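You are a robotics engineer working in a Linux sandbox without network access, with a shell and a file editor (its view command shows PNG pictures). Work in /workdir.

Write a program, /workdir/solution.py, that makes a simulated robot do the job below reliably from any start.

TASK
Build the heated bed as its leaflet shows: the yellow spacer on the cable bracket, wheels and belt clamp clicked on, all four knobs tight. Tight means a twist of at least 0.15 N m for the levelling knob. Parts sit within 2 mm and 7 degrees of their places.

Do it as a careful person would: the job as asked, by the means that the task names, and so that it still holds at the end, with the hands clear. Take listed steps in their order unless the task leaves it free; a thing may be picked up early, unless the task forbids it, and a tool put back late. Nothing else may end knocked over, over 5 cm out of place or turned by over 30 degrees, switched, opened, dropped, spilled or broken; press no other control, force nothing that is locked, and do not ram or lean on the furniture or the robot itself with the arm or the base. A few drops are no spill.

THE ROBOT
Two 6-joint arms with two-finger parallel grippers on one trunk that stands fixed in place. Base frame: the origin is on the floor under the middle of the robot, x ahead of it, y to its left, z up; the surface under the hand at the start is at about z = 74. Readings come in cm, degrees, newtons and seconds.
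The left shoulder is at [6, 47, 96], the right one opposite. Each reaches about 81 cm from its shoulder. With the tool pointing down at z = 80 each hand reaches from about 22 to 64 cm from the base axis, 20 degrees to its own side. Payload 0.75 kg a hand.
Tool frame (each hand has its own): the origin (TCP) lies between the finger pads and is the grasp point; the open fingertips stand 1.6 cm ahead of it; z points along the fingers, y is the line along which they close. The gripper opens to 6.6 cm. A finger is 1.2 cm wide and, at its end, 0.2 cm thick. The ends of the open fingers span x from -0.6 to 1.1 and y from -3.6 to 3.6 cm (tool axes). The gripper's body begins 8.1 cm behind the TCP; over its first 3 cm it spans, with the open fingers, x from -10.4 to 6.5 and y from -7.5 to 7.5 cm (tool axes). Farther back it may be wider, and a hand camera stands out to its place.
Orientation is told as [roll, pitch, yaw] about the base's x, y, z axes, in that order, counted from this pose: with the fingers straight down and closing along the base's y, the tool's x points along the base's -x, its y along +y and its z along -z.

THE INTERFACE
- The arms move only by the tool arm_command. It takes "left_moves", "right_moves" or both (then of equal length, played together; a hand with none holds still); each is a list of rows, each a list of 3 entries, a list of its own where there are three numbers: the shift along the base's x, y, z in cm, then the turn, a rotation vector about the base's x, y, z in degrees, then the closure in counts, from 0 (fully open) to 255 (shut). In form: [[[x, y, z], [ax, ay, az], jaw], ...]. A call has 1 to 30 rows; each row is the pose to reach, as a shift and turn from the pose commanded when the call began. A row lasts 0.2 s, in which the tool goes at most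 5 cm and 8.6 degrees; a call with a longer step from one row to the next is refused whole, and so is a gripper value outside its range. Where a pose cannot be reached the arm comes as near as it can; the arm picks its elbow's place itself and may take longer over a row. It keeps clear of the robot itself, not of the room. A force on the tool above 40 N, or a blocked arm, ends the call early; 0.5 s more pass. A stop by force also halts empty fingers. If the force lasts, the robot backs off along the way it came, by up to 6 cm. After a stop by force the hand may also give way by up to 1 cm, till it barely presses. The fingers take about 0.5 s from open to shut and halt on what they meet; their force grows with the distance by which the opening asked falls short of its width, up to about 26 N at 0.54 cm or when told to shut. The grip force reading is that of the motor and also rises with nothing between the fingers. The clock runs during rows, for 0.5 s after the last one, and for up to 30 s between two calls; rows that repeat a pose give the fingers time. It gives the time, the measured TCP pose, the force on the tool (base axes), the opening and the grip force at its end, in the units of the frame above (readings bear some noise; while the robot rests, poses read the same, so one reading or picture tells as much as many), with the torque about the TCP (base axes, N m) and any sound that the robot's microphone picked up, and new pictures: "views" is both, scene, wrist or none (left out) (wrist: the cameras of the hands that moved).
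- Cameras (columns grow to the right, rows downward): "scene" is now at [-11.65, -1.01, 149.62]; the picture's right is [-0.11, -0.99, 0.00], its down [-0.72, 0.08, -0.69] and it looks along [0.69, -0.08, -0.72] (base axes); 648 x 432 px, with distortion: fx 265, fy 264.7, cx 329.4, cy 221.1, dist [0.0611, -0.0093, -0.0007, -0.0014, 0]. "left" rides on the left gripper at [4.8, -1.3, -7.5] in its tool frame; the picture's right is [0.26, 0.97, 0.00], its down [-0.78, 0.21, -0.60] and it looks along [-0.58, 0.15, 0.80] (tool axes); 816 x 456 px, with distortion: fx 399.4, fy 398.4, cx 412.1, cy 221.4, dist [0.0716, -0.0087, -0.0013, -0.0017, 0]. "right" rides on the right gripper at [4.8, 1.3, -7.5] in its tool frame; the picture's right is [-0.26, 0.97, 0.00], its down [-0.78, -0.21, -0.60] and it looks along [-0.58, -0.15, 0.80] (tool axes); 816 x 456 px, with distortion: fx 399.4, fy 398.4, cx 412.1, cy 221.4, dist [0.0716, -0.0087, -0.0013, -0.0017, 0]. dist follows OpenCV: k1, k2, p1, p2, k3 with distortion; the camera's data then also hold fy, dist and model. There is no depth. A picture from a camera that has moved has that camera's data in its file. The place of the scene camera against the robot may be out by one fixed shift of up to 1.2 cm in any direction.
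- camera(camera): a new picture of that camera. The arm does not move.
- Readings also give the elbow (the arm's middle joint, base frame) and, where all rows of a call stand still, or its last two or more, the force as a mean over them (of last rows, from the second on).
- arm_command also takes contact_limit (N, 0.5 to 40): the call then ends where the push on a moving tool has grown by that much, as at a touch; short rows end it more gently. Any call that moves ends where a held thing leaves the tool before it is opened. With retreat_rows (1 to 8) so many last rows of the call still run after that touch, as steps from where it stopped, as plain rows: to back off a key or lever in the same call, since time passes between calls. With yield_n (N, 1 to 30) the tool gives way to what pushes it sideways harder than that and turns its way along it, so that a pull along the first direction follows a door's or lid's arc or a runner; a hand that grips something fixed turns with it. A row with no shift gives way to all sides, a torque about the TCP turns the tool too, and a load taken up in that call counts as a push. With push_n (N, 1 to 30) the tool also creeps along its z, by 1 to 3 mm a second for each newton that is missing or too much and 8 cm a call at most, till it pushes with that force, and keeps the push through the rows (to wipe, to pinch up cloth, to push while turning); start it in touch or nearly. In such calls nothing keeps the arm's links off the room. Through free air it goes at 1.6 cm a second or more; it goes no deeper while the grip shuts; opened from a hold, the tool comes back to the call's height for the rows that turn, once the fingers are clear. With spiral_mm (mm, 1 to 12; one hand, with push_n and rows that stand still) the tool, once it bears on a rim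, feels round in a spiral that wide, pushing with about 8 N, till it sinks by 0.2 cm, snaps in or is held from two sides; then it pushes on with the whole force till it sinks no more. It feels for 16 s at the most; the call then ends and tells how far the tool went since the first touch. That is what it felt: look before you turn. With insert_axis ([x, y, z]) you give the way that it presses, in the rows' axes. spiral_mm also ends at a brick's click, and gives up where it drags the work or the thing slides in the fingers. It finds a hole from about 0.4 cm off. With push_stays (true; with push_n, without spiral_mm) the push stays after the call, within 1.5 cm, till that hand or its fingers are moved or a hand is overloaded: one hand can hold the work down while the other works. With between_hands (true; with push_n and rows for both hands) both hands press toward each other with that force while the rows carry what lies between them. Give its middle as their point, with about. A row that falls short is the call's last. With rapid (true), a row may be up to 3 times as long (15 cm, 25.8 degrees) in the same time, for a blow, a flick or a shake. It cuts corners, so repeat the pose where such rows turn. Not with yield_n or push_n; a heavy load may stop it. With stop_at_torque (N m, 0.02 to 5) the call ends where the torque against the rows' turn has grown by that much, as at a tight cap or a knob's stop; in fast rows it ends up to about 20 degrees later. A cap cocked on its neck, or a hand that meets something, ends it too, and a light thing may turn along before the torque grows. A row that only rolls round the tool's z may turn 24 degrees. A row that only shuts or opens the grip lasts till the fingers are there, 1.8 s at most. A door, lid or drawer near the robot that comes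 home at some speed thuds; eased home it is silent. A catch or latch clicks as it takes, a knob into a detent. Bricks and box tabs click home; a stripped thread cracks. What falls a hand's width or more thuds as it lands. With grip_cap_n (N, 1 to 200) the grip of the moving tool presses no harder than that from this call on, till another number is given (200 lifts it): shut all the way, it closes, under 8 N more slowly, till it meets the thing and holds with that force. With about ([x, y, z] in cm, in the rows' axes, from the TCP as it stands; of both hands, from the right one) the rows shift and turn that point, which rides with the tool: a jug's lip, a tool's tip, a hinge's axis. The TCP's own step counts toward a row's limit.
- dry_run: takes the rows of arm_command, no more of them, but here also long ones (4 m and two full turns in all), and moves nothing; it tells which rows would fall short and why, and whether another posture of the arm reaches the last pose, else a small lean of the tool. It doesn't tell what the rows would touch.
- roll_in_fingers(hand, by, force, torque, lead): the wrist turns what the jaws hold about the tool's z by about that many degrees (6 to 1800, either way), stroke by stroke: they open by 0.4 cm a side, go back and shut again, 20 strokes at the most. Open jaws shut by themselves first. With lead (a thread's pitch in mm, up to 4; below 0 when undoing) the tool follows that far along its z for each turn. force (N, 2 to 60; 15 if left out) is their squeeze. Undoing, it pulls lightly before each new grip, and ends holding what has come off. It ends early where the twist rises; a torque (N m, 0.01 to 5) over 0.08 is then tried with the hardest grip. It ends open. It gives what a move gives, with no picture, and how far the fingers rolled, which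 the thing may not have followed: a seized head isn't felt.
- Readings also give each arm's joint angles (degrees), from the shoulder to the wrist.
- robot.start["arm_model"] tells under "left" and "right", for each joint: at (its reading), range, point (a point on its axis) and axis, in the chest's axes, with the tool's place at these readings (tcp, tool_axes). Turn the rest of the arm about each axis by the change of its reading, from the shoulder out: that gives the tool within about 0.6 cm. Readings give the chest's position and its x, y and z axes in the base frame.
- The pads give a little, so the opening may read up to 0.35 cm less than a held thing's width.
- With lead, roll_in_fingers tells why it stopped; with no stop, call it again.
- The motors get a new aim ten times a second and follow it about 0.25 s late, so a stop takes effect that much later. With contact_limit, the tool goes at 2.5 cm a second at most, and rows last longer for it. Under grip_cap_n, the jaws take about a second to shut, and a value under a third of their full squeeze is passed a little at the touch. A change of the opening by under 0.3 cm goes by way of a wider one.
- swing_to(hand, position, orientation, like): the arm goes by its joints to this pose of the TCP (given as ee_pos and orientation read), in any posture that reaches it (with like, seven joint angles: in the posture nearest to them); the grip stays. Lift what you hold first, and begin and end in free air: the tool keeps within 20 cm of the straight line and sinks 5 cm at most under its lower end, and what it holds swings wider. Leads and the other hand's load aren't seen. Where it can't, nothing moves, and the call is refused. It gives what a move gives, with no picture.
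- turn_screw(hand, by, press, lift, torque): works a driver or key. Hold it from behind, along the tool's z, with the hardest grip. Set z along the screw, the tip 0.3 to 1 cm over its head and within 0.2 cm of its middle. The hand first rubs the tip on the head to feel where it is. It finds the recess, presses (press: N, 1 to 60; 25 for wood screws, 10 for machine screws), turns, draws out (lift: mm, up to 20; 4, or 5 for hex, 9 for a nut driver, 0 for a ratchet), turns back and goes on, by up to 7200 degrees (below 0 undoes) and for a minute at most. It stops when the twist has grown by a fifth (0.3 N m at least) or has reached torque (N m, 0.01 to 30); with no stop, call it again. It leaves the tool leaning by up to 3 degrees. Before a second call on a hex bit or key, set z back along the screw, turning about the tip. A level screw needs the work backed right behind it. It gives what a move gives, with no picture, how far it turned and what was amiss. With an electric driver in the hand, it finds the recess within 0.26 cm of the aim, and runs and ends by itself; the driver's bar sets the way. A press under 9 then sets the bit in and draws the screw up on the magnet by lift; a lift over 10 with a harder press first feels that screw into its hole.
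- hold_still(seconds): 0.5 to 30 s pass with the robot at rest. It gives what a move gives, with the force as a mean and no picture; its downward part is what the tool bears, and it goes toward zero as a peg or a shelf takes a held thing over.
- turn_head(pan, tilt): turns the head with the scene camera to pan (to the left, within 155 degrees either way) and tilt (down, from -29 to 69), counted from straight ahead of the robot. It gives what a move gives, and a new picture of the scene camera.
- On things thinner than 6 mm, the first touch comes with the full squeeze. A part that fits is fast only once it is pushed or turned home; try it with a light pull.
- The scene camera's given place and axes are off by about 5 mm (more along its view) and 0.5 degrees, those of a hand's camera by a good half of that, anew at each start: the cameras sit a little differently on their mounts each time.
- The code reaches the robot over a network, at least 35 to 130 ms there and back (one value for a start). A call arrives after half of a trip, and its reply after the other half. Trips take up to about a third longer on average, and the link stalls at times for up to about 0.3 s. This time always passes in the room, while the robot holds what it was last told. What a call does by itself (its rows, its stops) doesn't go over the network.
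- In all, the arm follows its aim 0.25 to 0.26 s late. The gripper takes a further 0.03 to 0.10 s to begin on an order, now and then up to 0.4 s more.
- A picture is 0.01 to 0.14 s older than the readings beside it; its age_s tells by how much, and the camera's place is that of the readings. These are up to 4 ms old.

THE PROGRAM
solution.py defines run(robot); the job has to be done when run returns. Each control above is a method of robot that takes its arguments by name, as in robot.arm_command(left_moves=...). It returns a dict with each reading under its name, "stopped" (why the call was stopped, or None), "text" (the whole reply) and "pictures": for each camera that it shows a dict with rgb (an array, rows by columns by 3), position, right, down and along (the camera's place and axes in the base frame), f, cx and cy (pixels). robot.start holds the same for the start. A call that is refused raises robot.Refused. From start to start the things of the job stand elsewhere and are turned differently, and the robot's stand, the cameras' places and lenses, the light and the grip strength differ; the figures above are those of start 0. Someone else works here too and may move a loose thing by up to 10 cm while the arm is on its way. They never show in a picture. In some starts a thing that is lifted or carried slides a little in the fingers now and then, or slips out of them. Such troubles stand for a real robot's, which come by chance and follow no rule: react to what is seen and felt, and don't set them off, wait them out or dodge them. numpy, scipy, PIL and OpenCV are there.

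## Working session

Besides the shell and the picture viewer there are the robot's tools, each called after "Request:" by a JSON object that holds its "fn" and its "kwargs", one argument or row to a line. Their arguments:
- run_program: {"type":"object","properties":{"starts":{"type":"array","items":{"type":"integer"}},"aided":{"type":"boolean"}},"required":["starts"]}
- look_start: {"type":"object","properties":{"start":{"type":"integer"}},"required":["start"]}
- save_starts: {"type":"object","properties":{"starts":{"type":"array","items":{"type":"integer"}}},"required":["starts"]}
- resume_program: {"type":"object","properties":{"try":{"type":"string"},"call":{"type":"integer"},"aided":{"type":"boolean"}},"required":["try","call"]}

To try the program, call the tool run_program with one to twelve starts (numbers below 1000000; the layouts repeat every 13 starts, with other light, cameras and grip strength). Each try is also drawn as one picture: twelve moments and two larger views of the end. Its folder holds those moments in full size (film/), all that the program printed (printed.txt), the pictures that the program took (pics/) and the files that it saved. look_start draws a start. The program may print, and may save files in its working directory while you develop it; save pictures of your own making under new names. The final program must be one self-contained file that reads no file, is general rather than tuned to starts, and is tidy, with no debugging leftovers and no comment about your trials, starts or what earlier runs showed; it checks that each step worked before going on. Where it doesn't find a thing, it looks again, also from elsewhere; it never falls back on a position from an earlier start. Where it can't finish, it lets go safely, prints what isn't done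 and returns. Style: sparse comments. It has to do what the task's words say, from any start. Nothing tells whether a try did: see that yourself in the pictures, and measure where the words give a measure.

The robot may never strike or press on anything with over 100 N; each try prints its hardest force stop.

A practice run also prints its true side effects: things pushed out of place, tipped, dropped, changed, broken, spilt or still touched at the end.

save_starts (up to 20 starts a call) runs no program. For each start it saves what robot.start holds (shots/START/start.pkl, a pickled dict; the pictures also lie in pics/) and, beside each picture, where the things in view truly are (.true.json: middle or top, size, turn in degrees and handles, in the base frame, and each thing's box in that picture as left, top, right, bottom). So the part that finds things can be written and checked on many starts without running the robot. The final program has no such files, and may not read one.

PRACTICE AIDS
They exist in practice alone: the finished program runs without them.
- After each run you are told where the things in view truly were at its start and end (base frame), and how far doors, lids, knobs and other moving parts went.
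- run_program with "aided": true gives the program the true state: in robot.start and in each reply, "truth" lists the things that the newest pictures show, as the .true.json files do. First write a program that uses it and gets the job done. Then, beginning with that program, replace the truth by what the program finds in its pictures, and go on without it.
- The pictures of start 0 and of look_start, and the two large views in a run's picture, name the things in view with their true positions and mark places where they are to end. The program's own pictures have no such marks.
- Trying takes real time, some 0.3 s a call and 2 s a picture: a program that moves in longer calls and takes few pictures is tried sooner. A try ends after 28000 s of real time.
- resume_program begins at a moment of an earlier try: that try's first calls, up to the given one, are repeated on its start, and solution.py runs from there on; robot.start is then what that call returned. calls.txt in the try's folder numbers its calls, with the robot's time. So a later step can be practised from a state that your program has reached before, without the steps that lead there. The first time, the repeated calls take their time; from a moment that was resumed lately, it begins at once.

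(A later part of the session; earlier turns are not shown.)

```bash
cd /workdir && cat src/s6_calib.py src/s7_world.py
```

```text
# ---------------------------------------------------------------- calibration

CALIBRATION_SPREAD = np.r_[1.5, 0.4, 0.4, 3, 3, 3, [0.4] * 3, [0.4] * 3, 0.3, 0.3, 0.15]


def plate_in_scene(view):
    starts = [flat(x, y, TABLE, yaw) for x in (30, 42, 54) for y in (-12, 0, 12) for yaw in range(0, 90, 6)]
    found = sweep(view, PLATE, starts, grid(8.5, 0.7), 2.0, most=64)
    return fit(view, PLATE, found[0][1], belief([3, 3, 0.5], [0.5, 0.5, 10]), spans=(5, 4, 4)) if found else Fit(None)


def by_connector(view, T):
    """The plate's pose turned by quarters until the white connector is in its place, or None."""
    top = [(x, y, 0.95) for x in np.linspace(-6.35, -5.25, 6) for y in (9.35, 9.62, 9.9)]
    beside = [(x, y, PLATE_TOP) for x in (-4.0, -3.4, -2.8) for y in (9.0, 10.2)]
    for yaw in range(0, 360, 90):
        P = T @ flat(0, 0, 0, yaw)
        points = apply(P, top + beside)
        light = sample(view.lab[..., 0], view.project(points)[None])[0]
        contrast = np.percentile(light[:len(top)], 30) - np.median(light[len(top):])
        if view.shows(points).all() and contrast > 16:
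            return P
    return None


def fit_plate(view, tool, guess, spread):
    """The plate near the guess, seen from a hand whose wrist may be off by the spread, in degrees."""
    wrist = tool @ pose((0, 0, -HAND))
    tilts = grid(spread, 2.0, np.eye(2))
    starts = [wrist @ pose(R=turn([*tilt, roll])) @ inv(wrist) @ guess
              for tilt in tilts for roll in np.linspace(-0.8, 0.8, 3 + 2 * (spread > 4)) * spread]
    prior, best = belief(1 + spread / 4, 1 + spread / 2), Fit(guess)
    for _, T in sweep(view, PLATE, starts, grid(1.6, 0.32), 3.0, most=80)[:8]:
        found = fit(view, PLATE, T, prior, guess, (8, 5, 4, 3, 2, 2, 1.5))
        best = max(best, found, key=lambda item: item.match)
        if best.match > 0.6:
            break
    return best


def solve_calibration(arms, sights, plate):
    """Joint offsets, camera mounts and base shifts that bring all sights of the plate together."""
    def residuals(x):
        T = nudged(plate, np.r_[x[0], x[1], 0, 0, 0, x[2]])
        errors = [x[:3] / 3]
        for k, arm in enumerate(arms):
            arm.calibrate(x[3 + 15 * k:18 + 15 * k])
            errors.append(arm.calibration / CALIBRATION_SPREAD)
        for arm, q, seen, weight in sights:
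            errors.append(weight @ difference(inv(arm.tool_at(q) @ arm.mount) @ T, seen))
        return np.concatenate(errors)

    start = np.concatenate([np.zeros(3)] + [arm.calibration for arm in arms])
    x = least_squares(residuals, start, loss="soft_l1", f_scale=1.5, max_nfev=25).x
    errors = norm(residuals(x)[len(x):].reshape(-1, 6), axis=1)
    return nudged(plate, np.r_[x[0], x[1], 0, 0, 0, x[2]]), errors


def sight_of(arm, view, found):
    spread = inv(found.information + belief(2, 5)) + np.diag(np.square([0.02] * 3 + [0.08] * 3))
    frame = np.kron(np.eye(2), view.camera[:3, :3].T)
    weight = np.linalg.cholesky(inv(frame @ spread @ frame.T)).T
    return arm, arm.motors(), inv(view.camera) @ found.T, weight


# ---------------------------------------------------------------- the table

CELL, MAP_CORNER, MAP_SIZE = 0.2, np.array([10.0, -65.0]), (400, 650)
TRAIL = 24.0


def cells(points):
    index = np.rint((np.asarray(points)[..., :2] - MAP_CORNER) / CELL).astype(np.int32)
    return np.clip(index, 0, np.array(MAP_SIZE, np.int32) - 1)


def on_map(layer, points):
    index = cells(points)
    return layer[index[..., 0], index[..., 1]]


def grown(layer, margin):
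    size = 2 * int(round(margin / CELL)) + 1
    return cv2.dilate(layer, cv2.getStructuringElement(cv2.MORPH_ELLIPSE, (size, size)))


def bridged(layer, margin):
    return 1 - grown(1 - grown(layer, margin), margin)


def relief(things):
    """The height of the things over each cell of the table, 0 where there is none."""
    heights = np.zeros(MAP_SIZE, np.float32)
    solids = [apply(thing.T, corners) for thing in things for corners in thing.shape.corners]
    for corners in sorted(solids, key=lambda c: c[:, 2].max()):
        cv2.fillConvexPoly(heights, cv2.convexHull(cells(corners)[:, ::-1].copy()), float(corners[:, 2].max()))
    return heights


class Thing:
    def __init__(self, kind, T, shape=None):
        self.kind, self.T, self.shape = kind, T, shape or kind.shape

    @property
    def middle(self):
        return apply(self.T, self.kind.middle)


class Room:
    """Tells how well a gripper fits between the things."""

    MARGINS = (0.2, 0.5, 1.0)

    def __init__(self, heights):
        self.layers = [grown(heights, margin) for margin in self.MARGINS]

    def space(self, points):
        """0 where the points would hit something, up to 3 where they stay well clear."""
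        return sum(bool(np.all(points[:, 2] > on_map(layer, points) + 0.08)) for layer in self.layers)


class Grip:
    """A way to take a thing; hold is the tool's pose in the thing's frame, once the fingers have turned it square."""

    def __init__(self, arm, thing, pinch, facing, lean, skew):
        self.arm, self.thing, self.pinch, self.lean, self.skew = arm, thing, pinch, lean, skew
        self.approach, self.hold = pinch.hold(facing + skew, lean), pinch.hold(facing, lean)
        self.cost = pinch.cost + abs(lean) + abs(skew) / 2

    @property
    def tool(self):
        return self.thing.T @ self.approach


class Seat:
    """A part's place on the bed, and how far above it the part first meets its peg."""

    def __init__(self, name, kind, T, entry):
        self.name, self.kind, self.T, self.entry = name, kind, T, entry
        self.part, self.fast, self.yaw = None, False, 0.0
        self.turned, self.idle_twists = 0.0, [0.12]

    def twist(self, arm):
        """The torque on the part, beyond what the wrist needed while the part ran freely."""
        return abs(arm.read("wrist_torque")[2]) - np.median(self.idle_twists)

    def turns(self):
        period = self.kind.period or 15
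        return [self.T @ flat(0, 0, 0, yaw) for yaw in range(0, 360, period)]


def leaflet_steps():
    def on_screw(name, kind, k, z):
        return Seat(name, kind, flat(*SCREWS[k], z), SCREW_TOP - z)

    return [
        [on_screw("the bracket", BRACKET, 0, PLATE_TOP)],
        [on_screw("the yellow spacer", SHORT_SPACER, 0, DECK - SHORT_SPACER.height)]
        + [on_screw(f"orange spacer {k}", TALL_SPACER, k, PLATE_TOP) for k in (1, 2, 3)],
        [Seat("the carriage", CARRIAGE, flat(0, 0, DECK), SCREW_TOP - DECK)],
        [Seat(f"wheel {k + 1}", WHEEL, flat(*STUDS[k], DECK + STUD_SHOULDER), STUD_TOP - STUD_SHOULDER)
         for k in range(4)],
        [Seat("the belt clamp", CLAMP, flat(0, 0, DECK + CARRIAGE_TOP), PIN_TOP - CARRIAGE_TOP)],
        [on_screw(f"knob {k + 1}", KNOB, k, DECK + CARRIAGE_TOP) for k in range(4)],
    ]


def assembly(seats):
    shape = PLATE
    for seat in seats:
        if seat.fast:
            shape = shape.joined(seat.kind.shape, seat.T @ flat(0, 0, 0, seat.yaw))
    return shape


# ---------------------------------------------------------------- finding things

def map_points(z):
    return np.dstack([*(MAP_CORNER[:, None, None] + CELL * np.indices(MAP_SIZE)), np.full(MAP_SIZE, z)])


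def shadow(view, things):
    """The cells of the table that the things hide from the view."""
    layer = np.zeros(MAP_SIZE, np.uint8)
    for thing in things:
        for corners in thing.shape.corners:
            outline = cells(view.cast(view.project(apply(thing.T, corners)), TABLE))
            cv2.fillConvexPoly(layer, cv2.convexHull(outline[:, ::-1].copy()), 1)
    return layer


def hull_of(layer):
    return cv2.fillConvexPoly(np.zeros_like(layer), cv2.convexHull(cv2.findNonZero(layer)), 1)


def depth_in(layer):
    return cv2.distanceTransform(np.uint8(layer), cv2.DIST_L2, 5) * CELL


class Chart:
    """What the head camera tells of the table: where it is bare, and how high the other things on it may be."""

    def __init__(self, view, bed):
        self.view = view
        pixels = view.project(map_points(TABLE))
        rough = sample(norm(view.slope(1.0), axis=3).sum(axis=2), pixels) > 4.5
        smooth = np.uint8(depth_in(~rough & view.within(pixels)) > 0.3)
        count, labels = cv2.connectedComponents(smooth, connectivity=4)
        plate = shadow(view, [bed])
        votes = np.bincount(labels[(grown(plate, 3.0) > grown(plate, 1.5)) & (smooth > 0)], minlength=count)
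        table = np.uint8(votes[labels] > 0.06 * votes.sum())
        lab = sample(view.lab, pixels)
        alike = norm((lab - np.median(lab[table > 0], axis=0)) / [12, 4, 4], axis=2) < 1
        x, y, width, height = cv2.boundingRect(table)
        table[y:y + height, x:x + width] |= (smooth & alike)[y:y + height, x:x + width]
        self.seen_bare = grown(table, 0.5)
        self.table = hull_of(self.seen_bare)
        self.wood = np.uint8(sample(view.tint(WOOD), pixels) > 0.4)
        self.explain([bed])

    def explain(self, things):
        """Takes the known things off the chart. Under the carriage there may be the table or the wooden rest."""
        table = self.table
        level = shadow(self.view, [thing for thing in things if thing.kind is not CARRIAGE])
        carriage = shadow(self.view, [thing for thing in things if thing.kind is CARRIAGE])
        wood = self.wood & ~grown(level, 0.8)
        self.bare = bridged(self.seen_bare | grown(level, 1.4), 0.4) & table & ~wood
        self.maybe_bare = self.bare | (grown(carriage, 1.4) & table & ~wood)
        self.low = bridged(self.maybe_bare | (grown(np.uint8(depth_in(wood | carriage) > 1.6), 3.6) & table), 1.0)
        depth = depth_in((self.low | wood) == 0) * (map_points(0)[..., 0] > 45)
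        self.heights = np.float32(TABLE + 1.8 * depth) * grown(np.uint8(depth > 4.5), 3.6)
        self.area = grown(table, 4.0) * (depth < 7.0)


def patches(view, kind):
    """The middle and the size, in pixels, of each patch that has about the colour of such a part."""
    if kind.shape.colour:
        mask = view.tint(kind.shape.colour) > 0.5
    else:
        light = np.uint8(2.5 * view.lab[..., 0])
        around = cv2.medianBlur(light, 71).astype(np.float32)
        mask = (light < 0.62 * around) | (light > np.maximum(2.2 * around, around + 60))
    for outline in cv2.findContours(np.uint8(mask), cv2.RETR_CCOMP, cv2.CHAIN_APPROX_NONE)[0]:
        moments = cv2.moments(cv2.convexHull(outline))
        if moments["m00"] > 30:
            yield np.array([moments["m10"], moments["m01"]]) / moments["m00"], moments["m00"]


def colour_share(view, thing, others):
    """How much of the thing, where the view shows it, has its colour."""
    inner = np.vstack([(corners + 1.5 * corners.mean(axis=0)) / 2.5 for corners in thing.shape.corners])
    inner = apply(thing.T, inner)
    inner = inner[view.shows(inner, others)]
    return float(np.mean(sample(view.tint(thing.shape.colour), view.project(inner)[None]) > 0.4)) if len(inner) else 0.0


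def carriage_guesses(view, area):
    """Poses at which the view shows a cross of one colour, shaped like the carriage, among other colours."""
    spots = map_points(TABLE + 1.5)
    pixels = view.project(spots)
    lab = sample(view.lab, pixels) / np.float32([12, 3, 3])
    lab[~view.within(pixels)] = 1e3
    inside = [(r, r, 0) for r in np.linspace(4, 8.3, 6)] + [(3.6, 0, 0), (0, 3.6, 0)]
    outside = [(r + d, r - d, 0) for r in np.linspace(6.2, 8.6, 4) for d in (-1.7, 1.7)] + [(7, 0, 0), (0, 7, 0)]
    spots = spots[::3, ::3][(area * view.within(pixels))[::3, ::3] > 0]
    own = on_map(cv2.blur(lab, (21, 21)), spots)[:, None]

    def alike(points, yaw):
        colours = on_map(lab, spots[:, None] + points @ rot_z(yaw).T)
        return np.exp(-np.square(colours - own).sum(axis=2)).mean(axis=1)

    arms = np.reshape([alike(inside, yaw) - alike(outside, yaw) for yaw in range(0, 360, 5)], (4, 18, -1))
    scores, guesses = (arms.mean(axis=0) + arms.min(axis=0)) / 2, []
    for k in np.argsort(-scores.max(axis=0))[:300]:
        if scores[:, k].max() > 0.25 and all(norm((spots[k] - T[:3, 3])[:2]) > 4 for T in guesses):
            guesses.append(flat(*spots[k, :2], TABLE + 1, 5 * scores[:, k].argmax()))
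            say('   guess', spots[k], scores[:, k].max())
    return guesses[:3]


def footprint(*things):
    return np.uint8(relief(things) > 0)


def trailed(T, screw, shifts):
    """Rows of x, y and yaw at which the plate ends when one screw is pulled straight by each of the shifts."""
    pin = apply(T, (*screw, 0))[:2]
    tail = T[:2, 3] - pin
    before = np.radians(wrap(heading(tail) - np.degrees(np.arctan2(-shifts[:, 1], -shifts[:, 0]))))
    swing = 2 * np.arctan(np.tan(before / 2) * np.exp(-norm(shifts, axis=1) / TRAIL)) - before
    middle = complex(*pin) + shifts @ [1, 1j] + complex(*tail) * np.exp(1j * swing)
    return np.c_[middle.real, middle.imag, yaw_of(T) + np.degrees(swing)]
```

```bash
cd /workdir && cat src/s8_job.py
```

```text
# ---------------------------------------------------------------- looking

class Surveyor:
    """Knows where the things are."""

    POSTURES = ((0, 0, 32), (0, -18, 24), (0, 20, 22), (-75, 0, 28), (-150, 15, 24), (75, 0, 28), (150, 15, 24),
                (110, 5, 30), (35, -10, 28), (-35, 10, 26), (-110, 5, 30))
    TOURS = ((0, [(26, 4), (58, 6), (62, 24), (46, 30), (29, 27)]),
             (0, [(28, 38), (46, 40), (62, 36), (56, 16), (42, 10), (28, 14)]),
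             (70, [(26, 8), (28, 30), (44, 32), (62, 28), (60, 8), (44, 8)]))

    def __init__(self, robot):
        self.link = Link(robot)
        self.arms = Arm(self.link, "left"), Arm(self.link, "right")
        self.steps = leaflet_steps()
        self.seats = [seat for step in self.steps for seat in step]
        self.bed = self.chart = self.active = self.head = None
        self.loose, self.lost = [], True
        self.setbacks, self.chance = 0, np.random.default_rng(0)

    def things(self, *left_out):
        waiting = [seat.part for seat in self.seats if seat.part and not seat.fast]
        return [thing for thing in [self.bed, *self.loose, *waiting] if thing not in left_out]

    def screens(self, thing):
        return [(other.shape, other.T, 0.1) for other in self.things(thing)
                if self.bed in (other, thing) or norm(other.middle - thing.middle) < other.kind.radius + 9]

    def room(self, *left_out):
        return Room(np.maximum(relief(self.things(*left_out)), self.chart.heights))

    def nearer(self, point):
        return self.arms[int(point[1] < 0)]

    def park(self, arm):
        T = arm.posed(np.array([27.0, -52.0 * arm.side, 96.0]))
        if norm((arm.tool - T)[:3, 3]) > 5:
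            arm.travel(T)

    def use(self, arm):
        if self.active not in (None, arm):
            self.park(self.active)
        self.active = arm

    def overview(self):
        for arm in sorted(self.arms, key=lambda arm: arm is not self.active):
            self.park(arm)
        self.active = None
        return View(self.link.call("turn_head", pan=0, tilt=50)["pictures"]["scene"], self.head)

    def view_from(self, arm, point, distance=32, roll=0, lean=-20):
        T = arm.viewing(point, distance, roll, lean)
        if T is None or T[2, 3] < CRUISE or Room(self.chart.heights).space(apply(T, gripper_points(0, OPEN))) < 3:
            return None
        self.use(arm)
        arm.travel(T)
        return arm.look()

    # ------------------------------------------------------------ following things

    def refit(self, view, thing, radius, angle, tilt=0.4, rise=0.1):
        """The thing's pose in the view, given that it is within about the radius and the angle of where it was."""
        others, T = self.screens(thing), thing.T
        distance = norm(view.eye - T[:3, 3]) if thing.kind else view.eye[2] - T[2, 3]
        blur = float(np.clip(round(radius * 40 / distance), 1.5, 4))
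        middle = pose(thing.kind.middle if thing.kind else (0, 0, 0))
        step = min(8.0, 3 * blur * distance / 400 / np.radians(norm(np.vstack(thing.shape.corners), axis=1).max()))
        turns = sorted(np.arange(-int(angle / step), int(angle / step) + 1) * step, key=abs)
        starts = [T @ middle @ flat(0, 0, 0, a) @ inv(middle) for a in turns]
        prior = belief([radius, radius, rise], [tilt, tilt, max(angle, 0.3)])
        return search(view, thing.shape, starts, grid(radius, max(radius / 20, 0.04)), blur, prior, None, others)

    def track_bed(self, view, radius, angle):
        """The bed's pose as this view has it, with the view's own small errors."""
        for radius, angle in ((radius, angle), (2.5, 8)):
            found = self.refit(view, self.bed, radius, angle, tilt=0.25)
            say('  bed', difference(found.T, self.bed.T), round(found.match, 2), found.count)
            if found.match >= 0.4 and found.count >= 15:
                self.bed.T = flat(*found.T[:2, 3], TABLE, yaw_of(found.T))
                return found.T
        raise Trouble("the plate is not where it was seen")

    def track(self, view, thing, radius, angle):
        """Updates where a loose thing lies. Returns how much higher it seems, which is the arm's own error."""
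        level, angle = thing.T[2, 3], min(angle, thing.kind.period / 2)
        if thing.kind is CARRIAGE:
            found = self.refit(view, thing, radius, angle, tilt=3, rise=0.5)
        else:
            T = self.refit(view, thing, radius, angle, tilt=0.5, rise=0.02).T
            found = fit(view, thing.shape, T, belief([0.3, 0.3, 0.2], [0.5, 0.5, 2]), None, (2, 1.5, 1.5),
                        self.screens(thing))
        say('  track', thing.kind.name, difference(found.T, thing.T), round(found.match, 2), found.count)
        if found.match < 0.5 or found.count < 25:
            raise Trouble(f"the {thing.kind.name} is not where it was seen")
        yaw = yaw_of(found.T if thing.kind.period else thing.T)
        thing.T = found.T if thing.kind is CARRIAGE else flat(*found.T[:2, 3], level, yaw)
        return found.T[2, 3] - thing.T[2, 3]

    def track_load(self, arm, view, radius):
        """Updates how the load sits in the fingers, where it may have slid down; returns whether it was seen."""
        thing, tool = arm.load, arm.tool
        if not arm.holding:
            raise Trouble(f"the {thing.kind.name} has slipped out")
        view.screens = [(shape, T, -0.03) for shape, T, _ in view.screens]
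        lever = np.eye(6)
        lever[:3, 3:] = np.radians(np.cross(np.eye(3), (tool @ arm.held)[:3, :3] @ arm.pinch.point).T)
        turns = [1, 2, 5 if thing.kind is KNOB else 1.5]
        prior, fits = lever.T @ belief([0.3, 0.15, 0.06], turns, tool[:3, :3]) @ lever, []
        for slide in (0, -0.2, 0.2, 0.4, 0.7):
            start, mean = (shifted(tool @ held, -slide * UP) for held in (arm.held, arm.first_held))
            found = search(view, thing.shape, [start], grid(radius, 0.04, tool[:3, :2].T), 1.5, prior, mean)
            for T in (found.T, start):
                sharp = fit(view, thing.shape, T, prior, mean, (1.5, 1.5))
                fits.append(((sharp.match - 0.05 * bool(slide)) * (found.match >= 0.4), slide, sharp.T))
        view.screens = [(shape, T, arm.doubt) for shape, T, _ in view.screens]
        score, slide, T = max(fits, key=lambda item: item[0])
        say('  load', difference(inv(tool) @ T, arm.held), round(score, 2), slide, [round(f[0], 2) for f in fits])
        if score > 0:
            arm.held, thing.T = inv(tool) @ T, T
            arm.first_held = arm.held if slide else arm.first_held
        return score > 0

    # ------------------------------------------------------------ finding things

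    def calibrate(self):
        """Finds the plate, and learns the errors of both arms from how their cameras see it."""
        scene = self.overview()
        found = plate_in_scene(scene)
        T = by_connector(scene, found.T) if found.count else None
        if T is None:
            raise Trouble("the plate was not found")
        self.bed, sights = Thing(None, flat(*T[:2, 3], TABLE, yaw_of(T)), PLATE), []
        self.chart = Chart(scene, self.bed)
        for arm in self.arms:
            count, arm.doubt = 0, 0.5
            for roll, lean, distance in self.POSTURES:
                view = self.view_from(arm, self.bed.T[:3, 3], distance, roll, lean) if count < 7 else None
                if view is None:
                    continue
                found = fit_plate(view, arm.tool, self.bed.T, (9, 4, 3, 2)[min(count, 3)])
                if found.match >= 0.42:
                    sights.append(sight_of(arm, view, found))
                    self.bed.T, errors = solve_calibration(self.arms, sights, self.bed.T)
                    count += 1
                say(' calib', arm.name, roll, lean, round(found.match, 2), found.count)
            say(' calibration', count, arm.calibration, errors.round(1) if count else '')
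            if count < 5 or np.sum(errors > 5) > 1:
                raise Trouble(f"the {self.active.name} hand's views of the plate disagree")
            arm.doubt = 0.12
        found = fit(scene, PLATE, self.bed.T, belief([3, 3, 0.01], [0.01, 0.01, 3]), spans=(6, 5, 4, 4))
        self.head = self.bed.T @ inv(found.T) @ scene.camera

    def find_bed(self):
        scene = self.overview()
        found = plate_in_scene(scene)
        if not found.count:
            raise Trouble("the plate was not found")
        before = self.bed.T
        T = flat(*found.T[:2, 3], TABLE, yaw_of(before) + wrap(yaw_of(found.T) - yaw_of(before), 90))
        if norm(difference(T, before) / [1, 1, 1, 3, 3, 3]) > 1.5:
            turned = by_connector(scene, T)
            self.bed.T = T if turned is None else turned
        self.chart = Chart(scene, self.bed)
        arm = next(arm for arm in (self.nearer(T[:3, 3]), *self.arms) if not arm.load)
        view = self.view_from(arm, self.bed.T[:3, 3], 28)
        if view is None:
            raise Trouble("the plate is out of the hands' sight")
        self.track_bed(view, 1.5, 4)

    def find_carriage(self, view):
        """Looks closely at what may be the carriage in the view; returns whether it was."""
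        for T in carriage_guesses(view, self.chart.table):
            close = self.view_from(self.nearer(T[:3, 3]), T[:3, 3], 30)
            starts = [pose(view.cast(view.project(T[:3, 3]), TABLE + z), T[:3, :3] @ rot_z(yaw))
                      for z in (1.0, 2.8) for yaw in (0, 90) if close]
            fits = [self.refit(close, Thing(CARRIAGE, start), 3.0, 8, 6, 1) for start in starts]
            say(' carriage?', T[:3, 3], [(round(f.match, 2), f.count) for f in fits])
            found = max(fits, key=lambda found: found.match * (found.count > 120), default=Fit(T))
            if found.match > 0.5 and found.count > 120:
                self.loose.append(Thing(CARRIAGE, found.T))
                self.chart.explain(self.things())
                return True
        return False

    def sightings(self, view, kind):
        """The parts of this kind that the view shows on the table or on the bed, each with how well it matches."""
        floors = np.maximum(cv2.medianBlur(relief([self.bed]), 5), TABLE)
        for pixel, size in patches(view, kind):
            for z in TABLE + np.array([DECK + CARRIAGE_TOP, PLATE_TOP, 0]):
                middle = view.cast(pixel, z + kind.middle[2])
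                if on_map(floors, middle) > z - 0.1 and (z < TABLE + 1 or self.steps[2][0].fast):
                    break
            thing = Thing(kind, pose(middle - kind.middle))
            expected = cv2.contourArea(cv2.convexHull(np.float32(view.project(apply(thing.T, kind.corners)))))
            if norm(middle - view.eye) < 55 and on_map(self.chart.area, middle) and 0.25 < size / expected < 2:
                found = self.refit(view, thing, 1.0, kind.period / 2)
                thing.T = flat(*found.T[:2, 3], z, yaw_of(found.T))
                share = colour_share(view, thing, self.screens(thing)) if kind.shape.colour else 1
                match = found.match - 0.12 * bool(on_map(self.chart.heights, middle))
                if found.count >= 35 and match * min(1, share / 0.8) > 0.55:
                    yield match, thing

    def survey(self):
        """Finds all the loose parts anew, from more sides as long as some are missing."""
        first = self.nearer(np.mean([thing.middle for thing in self.loose], axis=0)) if self.loose else self.arms[0]
        self.loose, seen = [], []
        wanted = {kind: sum(seat.kind is kind and not seat.part for seat in self.seats) for kind in KINDS}
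        self.chart.explain(self.things())
        no_carriage = wanted.pop(CARRIAGE) and not self.find_carriage(self.chart.view)

        def best(kind, least):
            chosen = []
            for match, thing in sorted(seen, key=lambda item: -item[0]):
                if thing.kind is kind and match > least and all(norm(thing.middle - c.middle) > 1.4 for c in chosen):
                    chosen.append(thing)
            return chosen[:wanted[kind]]

        stops = [(arm, (x, -y * arm.side, TABLE), roll) for roll, points in self.TOURS
                 for arm in sorted(self.arms, key=lambda arm: arm is not first) for x, y in points]
        for k, (arm, point, roll) in enumerate(stops):
            missing = [kind for kind in wanted if len(best(kind, 0.67 if k < 10 else 0.6)) < wanted[kind]]
            view = self.view_from(arm, point, roll=roll) if missing or no_carriage else None
            if view and no_carriage:
                no_carriage = not self.find_carriage(view)
            for kind in missing if view else []:
                seen += self.sightings(view, kind)
        self.loose += [thing for kind in wanted for thing in best(kind, 0)]
        self.chart.explain(self.things())
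        say('SURVEY', ' '.join(f'{t.kind.name[:3]}{t.middle[:2].round(1)}' for t in self.loose), 'missing', [k.name for k in missing])


# ---------------------------------------------------------------- handling

class Handler(Surveyor):
    """Takes things from place to place."""

    # Offsets from a peg, outward and sideways; the tool tends outward as it comes down.
    AIMS = [*[(-0.06, 0)] * 3, (-0.16, 0), (0.04, 0), (-0.06, 0.11), (-0.06, -0.11), *circle((-0.06, 0), 0.2, 7)]

    def rate(self, arm, tool, points, room, slack=0.0):
        """The cost of a tool pose, or None where it is out of reach or hits something."""
        if not (arm.reaches(tool, REACH - 0.3 + slack) and arm.reaches(shifted(tool, 6 * UP), REACH + 0.4 + slack)):
            return None
        points = apply(tool, points) + slack * UP
        space = room.space(points) if points[-600:, 2].min() > TABLE + 1 else 0
        q = arm.solve(tool)
        strain = np.interp(stretch(arm.side, tool), (57, 58.2, 60), (0, 3, 30))
        return (3 - space) ** 2 * 5 + abs(q[5]) / 25 + abs(q[3]) / 10 + strain if space else None

    def grips(self, thing, leans, room, any_way=False):
        """The possible ways to take the thing, cheapest first: with its first pinch and squarely, or in any way."""
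        grips, pinches = [], thing.kind.pinches
        skews = (0, 12, -12, 24, -24, 36, -36) if any_way and len(pinches) > 1 else (0,)
        for pinch, skew in itertools.product(pinches if any_way else pinches[:1], skews):
            points = gripper_points(pinch.width, pinch.opening(skew))
            for arm, lean, facing in itertools.product(self.arms, leans, pinch.headings):
                grip = Grip(arm, thing, pinch, facing, lean, skew)
                cost = self.rate(arm, grip.tool, points, room)
                if cost is not None:
                    grip.cost += cost + self.setbacks * self.chance.uniform(0, 10)
                    grips.append(grip)
        return sorted(grips, key=lambda grip: grip.cost)

    def ends(self, arm, pinch, hold, places, room, slack=0.0):
        """The first of the places, given as (cost, place), that suit this hold; the best comes first."""
        points = gripper_points(pinch.width, pinch.width + 1.1)
        rated = ((cost, self.rate(arm, place @ hold, points, room, slack), place) for cost, place in places
                 if stretch(arm.side, place @ hold) < REACH + 1)
        fitting = itertools.islice(((a + b, place) for a, b, place in rated if b is not None), 80)
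        return sorted(fitting, key=lambda item: item[0])

    def places_at(self, seat):
        return [(0, self.bed.T @ T) for T in seat.turns()]

    def cleared(self, arm, tool):
        if tool[0, 3] > 36:
            return True
        self.use(arm)
        return arm.allowed(tool)

    def direct(self, thing, seat, room):
        """The grips that bring the thing to the seat, cheapest first."""
        grips, ends = [], {}
        for grip in self.grips(thing, range(-seat.kind.lean, seat.kind.lean + 1, 5), room):
            key = (grip.arm, grip.lean) if seat.kind.period <= 30 else grip
            if key not in ends:
                ends[key] = self.ends(grip.arm, grip.pinch, grip.hold, self.places_at(seat), room)
            if ends[key]:
                grip.cost += ends[key][0][0]
                grips.append(grip)
        return sorted(grips, key=lambda grip: grip.cost)

    def free_places(self, thing, keep_out, bound_for=None):
        """Where the thing could be set down, best first, as (cost, place).

        Bound for one of some arms, given with a cost each, it has to come within its reach and may stand on the plate.
        """
        heights, kind = relief(self.things(thing)), thing.kind
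        floors = [(0.0, 0, self.chart.bare * (heights == 0))]
        if kind is CARRIAGE:
            floors.append((REST_TOP, 6, self.chart.low * (heights == 0)))
        elif bound_for:
            plate = grown(footprint(self.bed), 1.0 * (kind is KNOB))
            floors.append((PLATE_TOP, 15 if kind is WHEEL else 3, plate * (heights < TABLE + PLATE_TOP + 0.01)))
        middle = kind.middle * [1, 1, 0]
        outline = map_points(0)[footprint(Thing(kind, pose((40, 0, 1) - middle))) > 0] - (40, 0, 0)
        outline, places = outline[np.linspace(0, len(outline) - 1, 150).astype(int)], []
        for level, extra, floor in floors:
            depth, every = depth_in(floor * (keep_out == 0)), 3 if level == PLATE_TOP else 6
            spots = map_points(TABLE + level)[::every, ::every][depth[::every, ::every] > 1.2]
            reach = [(norm((spots - shoulder(arm.side))[:, :2], axis=1), cost)
                     for arm, cost in (bound_for or dict.fromkeys(self.arms, 0)).items()]
            costs = np.min([cost + np.maximum(far - 54, 0) + 1e3 * (far > 58.5) for far, cost in reach], axis=0)
            costs += extra + np.maximum(30 - spots[:, 0], 0) + 0.15 * norm(spots - thing.middle, axis=1)
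            usable = (costs < 1e3) & (spots[:, 0] > 25.5)
            spots, costs = spots[usable], costs[usable]
            for yaw in range(0, 360, 30 if kind is KNOB else 15):
                clear = on_map(depth, spots[:, None] + outline @ rot_z(yaw).T).min(axis=1)
                rated = costs + 4 * np.maximum(3 - clear, 0)
                places += [(rated[k], spots[k], yaw) for k in np.flatnonzero(clear > 0.7)]
        places.sort(key=lambda item: item[0])
        return [(cost, flat(*spot, yaw) @ pose(-middle)) for cost, spot, yaw in places[:8000]]

    def move_aside(self, things, keep_out=0, seat=None):
        """Takes one of the things to a free place, from which it can get to the seat if one is given.

        Returns whether there was a way.
        """
        plans, bound_for = [], None
        if seat:
            there = Thing(seat.kind, self.bed.T @ seat.T)
            bound_for = {grip.arm: grip.cost for grip in self.direct(there, seat, self.room())[::-1]}
        for thing in things:
            room, places, tried = self.room(thing), self.free_places(thing, keep_out, bound_for), []
            for grip in self.grips(thing, range(0, 26 if thing.kind is CARRIAGE else 51, 5), room, any_way=True)[:150]:
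                key = grip.arm, grip.pinch, grip.lean
                if key not in tried and len(tried) < 6 and self.cleared(grip.arm, grip.tool):
                    tried.append(key)
                    ends = self.ends(grip.arm, grip.pinch, grip.hold, places, room)
                    plans += [(grip.cost + cost, grip, place, room) for cost, place in ends[:40:2]]
        checked = []
        for cost, grip, place, room in sorted(plans, key=lambda plan: plan[0])[:60]:
            onward = [onward.cost for onward in self.direct(Thing(seat.kind, place), seat, room)] if seat else [0]
            if onward and self.cleared(grip.arm, place @ grip.hold):
                checked.append((cost + onward[0], grip, place))
            if len(checked) == (6 if seat else 1):
                break
        if checked:
            cost, grip, place = min(checked, key=lambda plan: plan[0])
            say('ASIDE', grip.thing.kind.name, grip.arm.name, 'lean', grip.lean, 'skew', grip.skew, 'w', grip.pinch.width, grip.thing.middle, '->', place[:3, 3], round(cost), 't', self.link.reply['t'])
            self.pick(grip)
            self.put(grip.arm, place)
        return bool(checked)

    def set_down(self, arm):
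        thing = arm.load
        for _, place in self.ends(arm, arm.pinch, inv(arm.held), self.free_places(thing, 0), self.room(thing)):
            if self.cleared(arm, place @ inv(arm.held)):
                return self.put(arm, place)
        raise Trouble(f"there is no room for the {thing.kind.name}")

    # ------------------------------------------------------------ taking and leaving

    @staticmethod
    def backed_off(tool, distance):
        back = tool @ pose((0, 0, -distance))
        return shifted(back, max(0.0, 0.9 * distance - (back - tool)[2, 3]) * UP)

    def close_on(self, grip):
        arm, pinch = grip.arm, grip.pinch
        arm.set_jaw(pinch.opening(grip.skew))
        tip = np.array([pinch.pad, 0, FINGERTIP])
        arm.settle(grip.tool, tip, [0.2, 0.2, 0.15, 2, 2, 2])
        arm.grip(0)
        say('  gripped', arm.width, 'tips', apply(arm.tool, tip) - apply(grip.thing.T, pinch.point))
        if not max(-0.45, -pinch.width / 2) < arm.width + 0.12 - pinch.width < 0.45 + abs(grip.skew) / 25:
            raise Trouble(f"the fingers missed the {grip.thing.kind.name}")

    def take(self, grip):
        arm, thing = grip.arm, grip.thing
        self.use(arm)
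        arm.set_jaw(OPEN)
        for distance, radius in ((9.0, 2.0), (4.5, 1.2))[thing.kind is not CARRIAGE:]:
            arm.travel(self.backed_off(grip.tool, distance))
            higher = self.track(arm.look(), thing, radius, 15)
        thing.T = shifted(thing.T, np.clip(higher, -0.12, 0.35) * UP)
        self.close_on(grip)

    def pick(self, grip):
        arm = grip.arm
        self.take(grip)
        held = inv(arm.tool) @ grip.tool @ inv(grip.hold)
        arm.held = arm.first_held = shifted(held, -apply(held, grip.pinch.point) * [0, 1, 0])
        arm.load, arm.pinch = grip.thing, grip.pinch
        arm.lift(3.0)

    def release(self, arm):
        """Lets go, and looks at the place from above."""
        kind, tool = arm.load.kind, arm.tool
        arm.load.T, arm.load = tool @ arm.held, None
        arm.grip(min(OPEN, arm.width + 1.1))
        arm.lift(kind.height + 0.6)
        arm.set_jaw(OPEN)
        arm.move(self.backed_off(tool, 4.5))
        return arm.look()

    def put(self, arm, place):
        thing, tool = arm.load, place @ inv(arm.held)
        arm.travel(shifted(tool, 3.5 * UP))
        self.track_load(arm, arm.look(), 0.5)
        tool = place @ inv(arm.held)
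        arm.settle(shifted(tool, 0.35 * UP), arm.held[:3, 3], [0.3, 0.3, 0.15, 2, 2, 6], tries=3)
        self.lower(arm, place if place[2, 3] < TABLE + 1 else shifted(place, -REST_TOP * UP), 0.7, 0.15)
        view = self.release(arm)
        thing.T = flat(*thing.T[:2, 3], place[2, 3], yaw_of(thing.T))
        if thing.kind is not CARRIAGE:
            self.track(view, thing, 1.2, 20)

    @staticmethod
    def lower(arm, place, most, step):
        """Lets the load down, by the most at a time, till it has got to the place or bears lightly on something."""
        gap = (arm.tool @ arm.held - place)[2, 3]
        for _ in range(5):
            depth = min(max(gap, 0) + 0.3, most)
            arm.push(-depth * UP, step)
            before, gap = gap, (arm.tool @ arm.held - place)[2, 3]
            say('  lowered', difference(arm.tool @ arm.held, place), arm.read('force'))
            if gap < 0.1 or before - gap < 0.3 * depth or arm.read("force")[2] > 13:
                break

    def watch(self, arm, slide, radius, angle):
        """Looks at the load and the bed. Returns the bed's pose, and whether the hand could stay where it was."""
        view = arm.look()
        if not self.track_load(arm, view, slide) and not self.track_load(arm, view, 1.2):
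            raise Trouble(f"the {arm.load.kind.name} has shifted in the fingers")
        seen = len(edges_in(view, self.bed.shape, self.bed.T, self.screens(self.bed))[0]) >= 50
        if not seen:
            here = arm.tool
            arm.travel(shifted(here, 9.0 * unit(here[:3, 0] * [1, 1, 0]) + max(0.0, CRUISE - here[2, 3]) * UP))
            view = arm.look()
        return self.track_bed(view, radius, angle), seen

    def mate(self, arm, seat):
        """Brings the load over its peg and down until it has entered; returns its place."""
        thing, kind = arm.load, seat.kind
        ends = self.ends(arm, arm.pinch, inv(arm.held), self.places_at(seat), self.room(thing), 0.5)
        place = next((place for _, place in ends if self.cleared(arm, place @ inv(arm.held))), None)
        if place is None:
            raise Trouble(f"{seat.name} cannot be reached with this grip")
        home = inv(self.bed.T) @ place

        def tool_at(bed, height):
            return shifted(bed @ home, height * UP) @ inv(arm.held)

        arm.travel(tool_at(self.bed.T, seat.entry + 3.5))
        bed, stayed = self.watch(arm, 0.5, 0.8, 3)
        tolerance = [0.07, 0.07, 0.2, 2.5, 2.5, {CARRIAGE: 0.3, BRACKET: 1.0, CLAMP: 1.5}.get(kind, 6.0)]
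        trim = aimed = None
        outward = rot_z(heading(place[:3, 3] - shoulder(arm.side)))
        for attempt, offset in enumerate(self.AIMS):
            hover = shifted(tool_at(bed, seat.entry + 0.45), outward @ (*offset, 0))
            if not stayed:
                arm.move(shifted(hover, 3.0 * UP))
            landed = stayed and attempt > 0
            trim = trim + arm.solve(aimed) - arm.solve(hover) if landed else trim
            trim, aimed = arm.settle(hover, arm.held[:3, 3], tolerance, trim=trim, landed=landed), hover
            if attempt or not stayed:
                arm.land(hover, trim, 0, sink=1.05, rise=2.45)
                off = difference(arm.tool @ arm.held, bed @ home)
                say('  peck', attempt, off, arm.read('force'), 'IN' if off[2] < seat.entry - 0.3 else 'BLOCKED')
                if off[2] < seat.entry - 0.3:
                    return bed @ home
                arm.unload()
                arm.land(hover, trim, 0)
            bed, stayed = self.watch(arm, 0.15, *((0.4, 1.5) if attempt or not stayed else (0.15, 0.5)))
        raise Trouble(f"{seat.name} would not go on")
```

```bash
cd /workdir && cat src/s9_job.py
```

```text
# ---------------------------------------------------------------- the job

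class Job(Handler):
    EASY_REACH, FULL_REACH = 57.2, 58.4
    STROKE_END, TIP_CLEARANCE, TIGHT = 150.0, 0.75, 0.27

    # ------------------------------------------------------------ bringing the plate within reach

    def stretches(self, poses):
        """How far from a shoulder the work still to do lies, for plates at these rows of x, y and yaw."""
        needs = [(complex(*seat.T[:2, 3]), self.arms, 0) for seat in self.steps[-1] if not seat.fast]
        needs += [(0, [self.nearer(thing.middle)], 0.6) for thing in self.loose if thing.kind is CARRIAGE]
        middles, turns = poses[:, :2] @ [1, 1j], np.exp(1j * np.radians(poses[:, 2]))
        return np.array([np.min([abs(middles + point * turns - complex(*shoulder(arm.side)[:2])) for arm in arms], axis=0)
                         - allowance for point, arms, allowance in needs])

    def bed_in_reach(self):
        return self.stretches(np.array([[*self.bed.T[:2, 3], yaw_of(self.bed.T)]])).max() < self.FULL_REACH

    def plan_pull(self):
        """The best pull on a screw, as (cost, grip, shift, the area swept, the parts in the way)."""
        shifts, pulls, plans = grid(10, 0.5)[:, :2], [], []
        for seat in self.steps[-1]:
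            if not seat.part:
                ends = trailed(self.bed.T, seat.T[:2, 3], shifts)
                far = self.stretches(ends)
                cost = (np.maximum(far - self.EASY_REACH, 0) + 15 * np.maximum(far - self.FULL_REACH + 0.5, 0)).sum(axis=0)
                cost += 0.15 * norm(shifts, axis=1) + 0.05 * np.abs(ends[:, 2] - yaw_of(self.bed.T))
                pulls += [(cost[k] + max(0, 37 - ends[k, 0]), seat, shifts[k]) for k in np.argsort(cost)[:250]
                          if norm(shifts[k]) > 0.9]
        slab, room = Shape(), self.room(self.bed)
        slab.solid(PLATE.corners[0])
        allowed = grown(self.chart.maybe_bare, 0.4) | grown(footprint(self.bed), 0.6)
        parts = {thing: grown(footprint(thing), 0.6) for thing in self.loose}
        grips = {seat: self.grips(Thing(SCREW, self.bed.T @ flat(*seat.T[:2, 3], 0)), (0, 10, 20), room)
                 for seat in self.steps[-1]}
        for cost, seat, shift in sorted(pulls, key=lambda pull: pull[0]):
            if plans and cost > min(plan[0] for plan in plans):
                break
            stages = trailed(self.bed.T, seat.T[:2, 3], np.outer([0.33, 0.66, 1], shift))
            swept = footprint(*[Thing(None, flat(x, y, TABLE, yaw), slab) for x, y, yaw in stages])
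            grip = next((grip for grip in grips[seat]
                         if grip.arm.reaches(shifted(grip.tool, (*shift, 0)), REACH - 1)), None)
            if grip and np.sum(swept > allowed) < 20:
                in_way = [thing for thing, area in parts.items() if np.any(area & swept)]
                plans.append((cost + 0.1 * grip.cost + 2.5 * len(in_way), grip, shift, swept, in_way))
        if not plans:
            raise Trouble("the plate cannot be brought within reach")
        return min(plans, key=lambda plan: plan[0])

    def pull_bed(self):
        cost, grip, shift, swept, in_way = self.plan_pull()
        say('PULL', grip.arm.name, grip.lean, grip.thing.T[:2, 3], shift, round(cost, 1), [t.kind.name for t in in_way], 'bed', self.bed.T[:2, 3], round(yaw_of(self.bed.T), 1), 't', self.link.reply['t'])
        if in_way:
            if not self.move_aside(in_way[:1], grown(swept, 3.0)) and not self.move_aside(in_way[:1], swept):
                raise Trouble(f"the {in_way[0].kind.name} is in the plate's way")
            self.lost = in_way[0].kind is CARRIAGE
            return
        arm, screw = grip.arm, inv(self.bed.T) @ grip.thing.T
        self.use(arm)
        arm.set_jaw(OPEN)
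        arm.travel(self.backed_off(grip.tool, 6.0))
        self.track_bed(arm.look(), 0.8, 3)
        grip.thing.T = self.bed.T @ screw
        self.close_on(grip)
        start = arm.tool
        target = shifted(start, (*shift, 0))
        arm.move(target, step=0.7, free=False)
        for _ in range(2):
            short = (target - arm.tool)[:3, 3] * [1, 1, 0]
            say('  short', short, arm.read('force'))
            if 0.4 < norm(short) < 3:
                arm.push(short, 0.4)
        x, y, yaw = trailed(self.bed.T, screw[:2, 3], (arm.tool - start)[None, :2, 3])[0]
        self.bed.T = flat(x, y, TABLE, yaw)
        arm.move(arm.tool, free=False)
        arm.grip(OPEN)
        arm.lift(3.0)
        view = self.view_from(arm, self.bed.T[:3, 3], 26)
        self.track_bed(view or arm.look(), 2.5, 10)

    # ------------------------------------------------------------ mounting

    def inspect(self, seat, view):
        """How high the seat's part stands over its place in the view; it has to be on its peg."""
        thing = seat.part
        yaw = yaw_of(inv(self.bed.T) @ thing.T)
        if seat.kind.period > 30:
            yaw -= wrap(yaw, seat.kind.period)
        bed = self.track_bed(view, 0.8, 5)
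        place = bed @ seat.T @ flat(0, 0, 0, yaw)
        thing.T = shifted(place, max(0.0, 0.45 - seat.turned / 5000) * (seat.kind is KNOB) * UP)
        found = self.refit(view, thing, 0.3, 15 if seat.kind is KNOB else 3, 1, 0.3)
        off = difference(found.T, place)
        say(' SEAT', seat.name, off, round(found.match, 2), found.count, 't', self.link.reply['t'])
        if found.match < 0.4 or norm(off[:2]) > 0.25 or abs(off[5]) > 5 + 20 * (seat.kind is KNOB) or off[2] > 0.75:
            seat.part = None
            raise Trouble(f"{seat.name} does not sit in its place")
        thing.T = self.bed.T @ seat.T @ flat(0, 0, max(off[2], 0), yaw + off[5])
        return off[2]

    def fasten(self, seat):
        """From now on the seat's part counts with the bed."""
        yaw = yaw_of(inv(self.bed.T) @ seat.part.T)
        if seat.kind in (CARRIAGE, CLAMP):
            yaw -= wrap(yaw, 180)
        seat.fast, seat.yaw, self.setbacks = True, yaw, 0
        self.bed.shape = assembly(self.seats)

    def click(self, arm, seat, place, snaps):
        """Presses the load until it snaps home."""
        self.lower(arm, place, 2.0, 0.4)
        touch = joints(arm.side, arm.aim)
        for force in (5, 10, 15):
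            if self.link.snaps == snaps:
                arm.press(touch, force)
                say('  pressed', force, difference(arm.tool @ arm.held, place), self.link.snaps - snaps)
        if self.link.snaps == snaps:
            raise Trouble(f"{seat.name} would not click")
        arm.send([touch])

    def hand_over(self, arm, seat):
        self.loose.remove(arm.load)
        seat.part, seat.turned = arm.load, 0.0
        seat.part.T = arm.tool @ arm.held

    def mount(self, grip, seat):
        arm = grip.arm
        say('MOUNT', seat.name, arm.name, 'lean', grip.lean, grip.thing.middle, round(grip.cost), 't', self.link.reply['t'])
        self.pick(grip)
        snaps = self.link.snaps
        if seat.kind in (WHEEL, CLAMP):
            try:
                self.click(arm, seat, self.mate(arm, seat), snaps)
            finally:
                if self.link.snaps > snaps:
                    self.hand_over(arm, seat)
                    self.fasten(seat)
            self.track_bed(self.release(arm), 0.8, 5)
        elif seat.kind is KNOB:
            self.mate(arm, seat)
            self.hand_over(arm, seat)
            arm.load = None
            self.stroke(arm, seat, 90)
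            arm.grip(OPEN)
            arm.steady()
            self.tighten(arm, seat)
        else:
            self.lower(arm, self.mate(arm, seat), 2.0, 0.4)
            self.hand_over(arm, seat)
            if self.inspect(seat, self.release(arm)) > (0.3 if seat.kind.period else 0.65):
                seat.part = None
                raise Trouble(f"{seat.name} has not gone all the way down")
            self.fasten(seat)

    # ------------------------------------------------------------ tightening

    def stroke(self, arm, seat, angle):
        """Turns the knob by the angle, or till it is tight, which it tells."""
        if seat.turned > 1800 and self.nip_up(arm, seat):
            return True
        end = min(self.STROKE_END, arm.side * arm.motors()[5] + angle)
        while (left := end - arm.side * arm.motors()[5]) > 5:
            step, most = (20, 300) if seat.turned < 1350 else (10, 100) if seat.turned < 1800 else (3, 36)
            before = arm.motors()[5]
            stopped = arm.roll(min(left, most), step, stop_at_torque=0.09)
            seat.turned += arm.side * (arm.motors()[5] - before)
            say('  turned', round(seat.turned), stopped, 'Tz', arm.read('wrist_torque')[2], 'tips', apply(arm.tool, (0, 0, FINGERTIP)) - (self.bed.T @ seat.T)[:3, 3], arm.width)
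            if not stopped and (seat.turned < 1200 or seat.twist(arm) < 0.11):
                seat.idle_twists.append(abs(arm.read("wrist_torque")[2]))
            elif self.nip_up(arm, seat):
                return True
        return False

    def nip_up(self, arm, seat):
        """Turns on in small steps while the knob resists; returns whether it has taken the full twist."""
        twists = [0.0]
        while arm.side * arm.motors()[5] < 163 and (len(twists) < 4 or max(twists[-3:]) > 0.08):
            arm.roll(2.5 if twists[-1] < self.TIGHT else 1.2, 2.5)
            twists.append(seat.twist(arm))
            if min(twists[-2:]) >= (self.TIGHT if len(twists) < 22 else 0.21):
                say('   twist', np.array(twists), 'idle', round(np.median(seat.idle_twists), 2))
                arm.roll(-2, 2)
                return True
        say('   twist', np.array(twists), 'idle', round(np.median(seat.idle_twists), 2), 'not yet')
        return False

    def tighten(self, arm, seat):
        """Screws down the knob that is on its screw, with open fingers over it or around it."""
        trim, landed, tips, stalls = None, None, np.array([0, 0, FINGERTIP]), 0
        for _ in range(14):
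            arm.roll(-self.STROKE_END - arm.side * arm.motors()[5], 23)
            if landed is not None:
                arm.creep += 0.7 * np.clip(arm.motors() - landed, -0.8, 0.8)
                say('  creep', arm.motors() - landed, arm.creep[1:3])
                landed = None
            self.inspect(seat, arm.look())
            q = arm.solve(arm.posed((self.bed.T @ seat.T)[:3, 3] + (self.TIP_CLEARANCE + FINGERTIP) * UP))
            q[5] = -self.STROKE_END * arm.side
            T = arm.tool_at(q)
            if arm.correction(T, tips, np.array([0.25, 0.25, 0.3, 2.5, 2.5, 10]))[0] > 1:
                trim = arm.settle(T, tips, [0.17, 0.17, 0.22, 2, 2, 10], trim=trim)
                landed = arm.motors()
                arm.steady()
            arm.grip(0)
            if abs(arm.width + 0.12 - KNOB.pinches[0].width) > 0.45:
                raise Trouble(f"the fingers missed {seat.name}")
            tight = self.stroke(arm, seat, 360)
            arm.grip(OPEN)
            if tight:
                arm.lift(3.0)
                landed, stalls = None, stalls + 1
                if self.inspect(seat, arm.look()) < (0.38 if seat.turned > 1500 or stalls > 2 else 0.28):
                    return self.fasten(seat)
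        raise Trouble(f"{seat.name} does not take to its thread")

    def resume_tightening(self, seat):
        point = (self.bed.T @ seat.T)[:3, 3]
        arm = min(self.arms, key=lambda arm: norm(point - shoulder(arm.side)))
        self.use(arm)
        arm.set_jaw(OPEN)
        arm.travel(arm.posed(point + 6.0 * UP))
        self.tighten(arm, seat)

    # ------------------------------------------------------------ the order of work

    def uncover(self, covered):
        carriage = [thing for thing in self.loose if thing.kind is CARRIAGE]
        if not self.move_aside(carriage, grown(footprint(*covered), 3.0) if covered else footprint(*carriage)):
            raise Trouble("the carriage may lie on a part, and there is no room for it")
        self.lost = True

    def clear_round(self, things):
        for thing in things:
            near = [other for other in self.loose if other is not thing
                    and norm(other.middle - thing.middle) < other.kind.radius + 8]
            if self.move_aside(near, grown(footprint(thing), 8.0)):
                return True
        return False

    def fill(self, seat):
        """Mounts a part in the seat, or makes one move that has to come before that."""
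        things = [thing for thing in self.loose if thing.kind is seat.kind]
        carriage = footprint(*[thing for thing in self.loose if thing.kind is CARRIAGE and seat.kind is not CARRIAGE])
        free = [thing for thing in things if not np.any(footprint(thing) & carriage)]
        grips = [grip for thing in free for grip in self.direct(thing, seat, self.room(thing))]
        for grip in sorted(grips, key=lambda grip: grip.cost)[:40]:
            if self.cleared(grip.arm, grip.tool):
                return self.mount(grip, seat)
        if not free and carriage.any():
            return self.uncover(things)
        if not (self.move_aside(free, seat=seat) or self.clear_round(free)):
            raise Trouble(f"the {seat.kind.name} cannot be taken" if free else f"no {seat.kind.name} was found")

    def advance(self):
        """Does the next thing that the leaflet asks for; of a step's seats, the farthest comes first."""
        seats = next([seat for seat in step if not seat.fast] for step in self.steps if not all(s.fast for s in step))
        begun = [seat for seat in seats if seat.part]
        if begun:
            self.resume_tightening(begun[0])
        elif not self.bed_in_reach():
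            self.pull_bed()
        else:
            self.fill(max(seats, key=lambda seat: min(norm((self.bed.T @ seat.T)[:3, 3] - shoulder(s)) for s in (1, -1))))

    def free_hand(self, arm):
        """Gets the hand up and away from the work; it keeps what it holds firmly."""
        if not (arm.holding and arm.load in self.loose):
            arm.load = None
            arm.grip(min(OPEN, arm.width + 1.5))
        if arm.tool[2, 3] < CRUISE:
            arm.lift(CRUISE - arm.tool[2, 3])
        if not arm.load:
            arm.set_jaw(OPEN)

    def take_stock(self):
        if self.active:
            self.free_hand(self.active)
        if self.head is None:
            self.calibrate()
            self.chart = Chart(self.overview(), self.bed)
        else:
            self.find_bed()
        for arm in self.arms:
            if arm.load:
                self.chart.explain(self.things(arm.load))
                self.use(arm)
                self.set_down(arm)
                self.chart = Chart(self.overview(), self.bed)
        for seat in self.seats:
            if not seat.fast and seat.kind is not KNOB:
                seat.part = None
            elif not seat.fast and seat.part:
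                seat.part.T = self.bed.T @ seat.T
        self.survey()
        for seat, thing in itertools.product(self.steps[-1], self.loose.copy()):
            if thing.kind is KNOB and not seat.part and norm((thing.T - self.bed.T @ seat.T)[:3, 3]) < 0.8:
                self.loose.remove(thing)
                seat.part = thing

    def work(self):
        """Goes on until every seat is done or nothing helps any more; returns whether they are done."""
        for _ in range(120):
            if all(seat.fast for seat in self.seats):
                return True
            if self.setbacks > 7:
                break
            try:
                if self.lost:
                    self.take_stock()
                    self.lost = False
                self.advance()
            except Trouble as trouble:
                print(f"Trouble: {trouble}")
                say('TROUBLE', trouble, 't', self.link.reply['t'])
                self.lost, self.setbacks = True, self.setbacks + 1
        return False

    def build(self):
        """Tightening one knob may ease the others, so at the end each is tried once more."""
        for seat in self.steps[-1]:
            if not self.work():
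                return
            say('AGAIN', seat.name)
            seat.fast, seat.part.T = False, self.bed.T @ seat.T @ flat(0, 0, 0, seat.yaw)
            self.bed.shape = assembly(self.seats)
        self.work()

    def finish(self):
        """Puts down what a hand still holds and takes both hands away."""
        for arm in sorted(self.arms, key=lambda arm: arm is not self.active):
            try:
                self.free_hand(arm)
                if arm.load:
                    self.set_down(arm)
                self.park(arm)
            except Trouble as trouble:
                print(f"Trouble: {trouble}")


def run(robot):
    job = Job(robot)
    try:
        job.build()
    finally:
        job.finish()
    missing = [seat.name for seat in job.seats if not seat.fast]
    print("Not done: " + ", ".join(missing) if missing else "The bed is built.")
```

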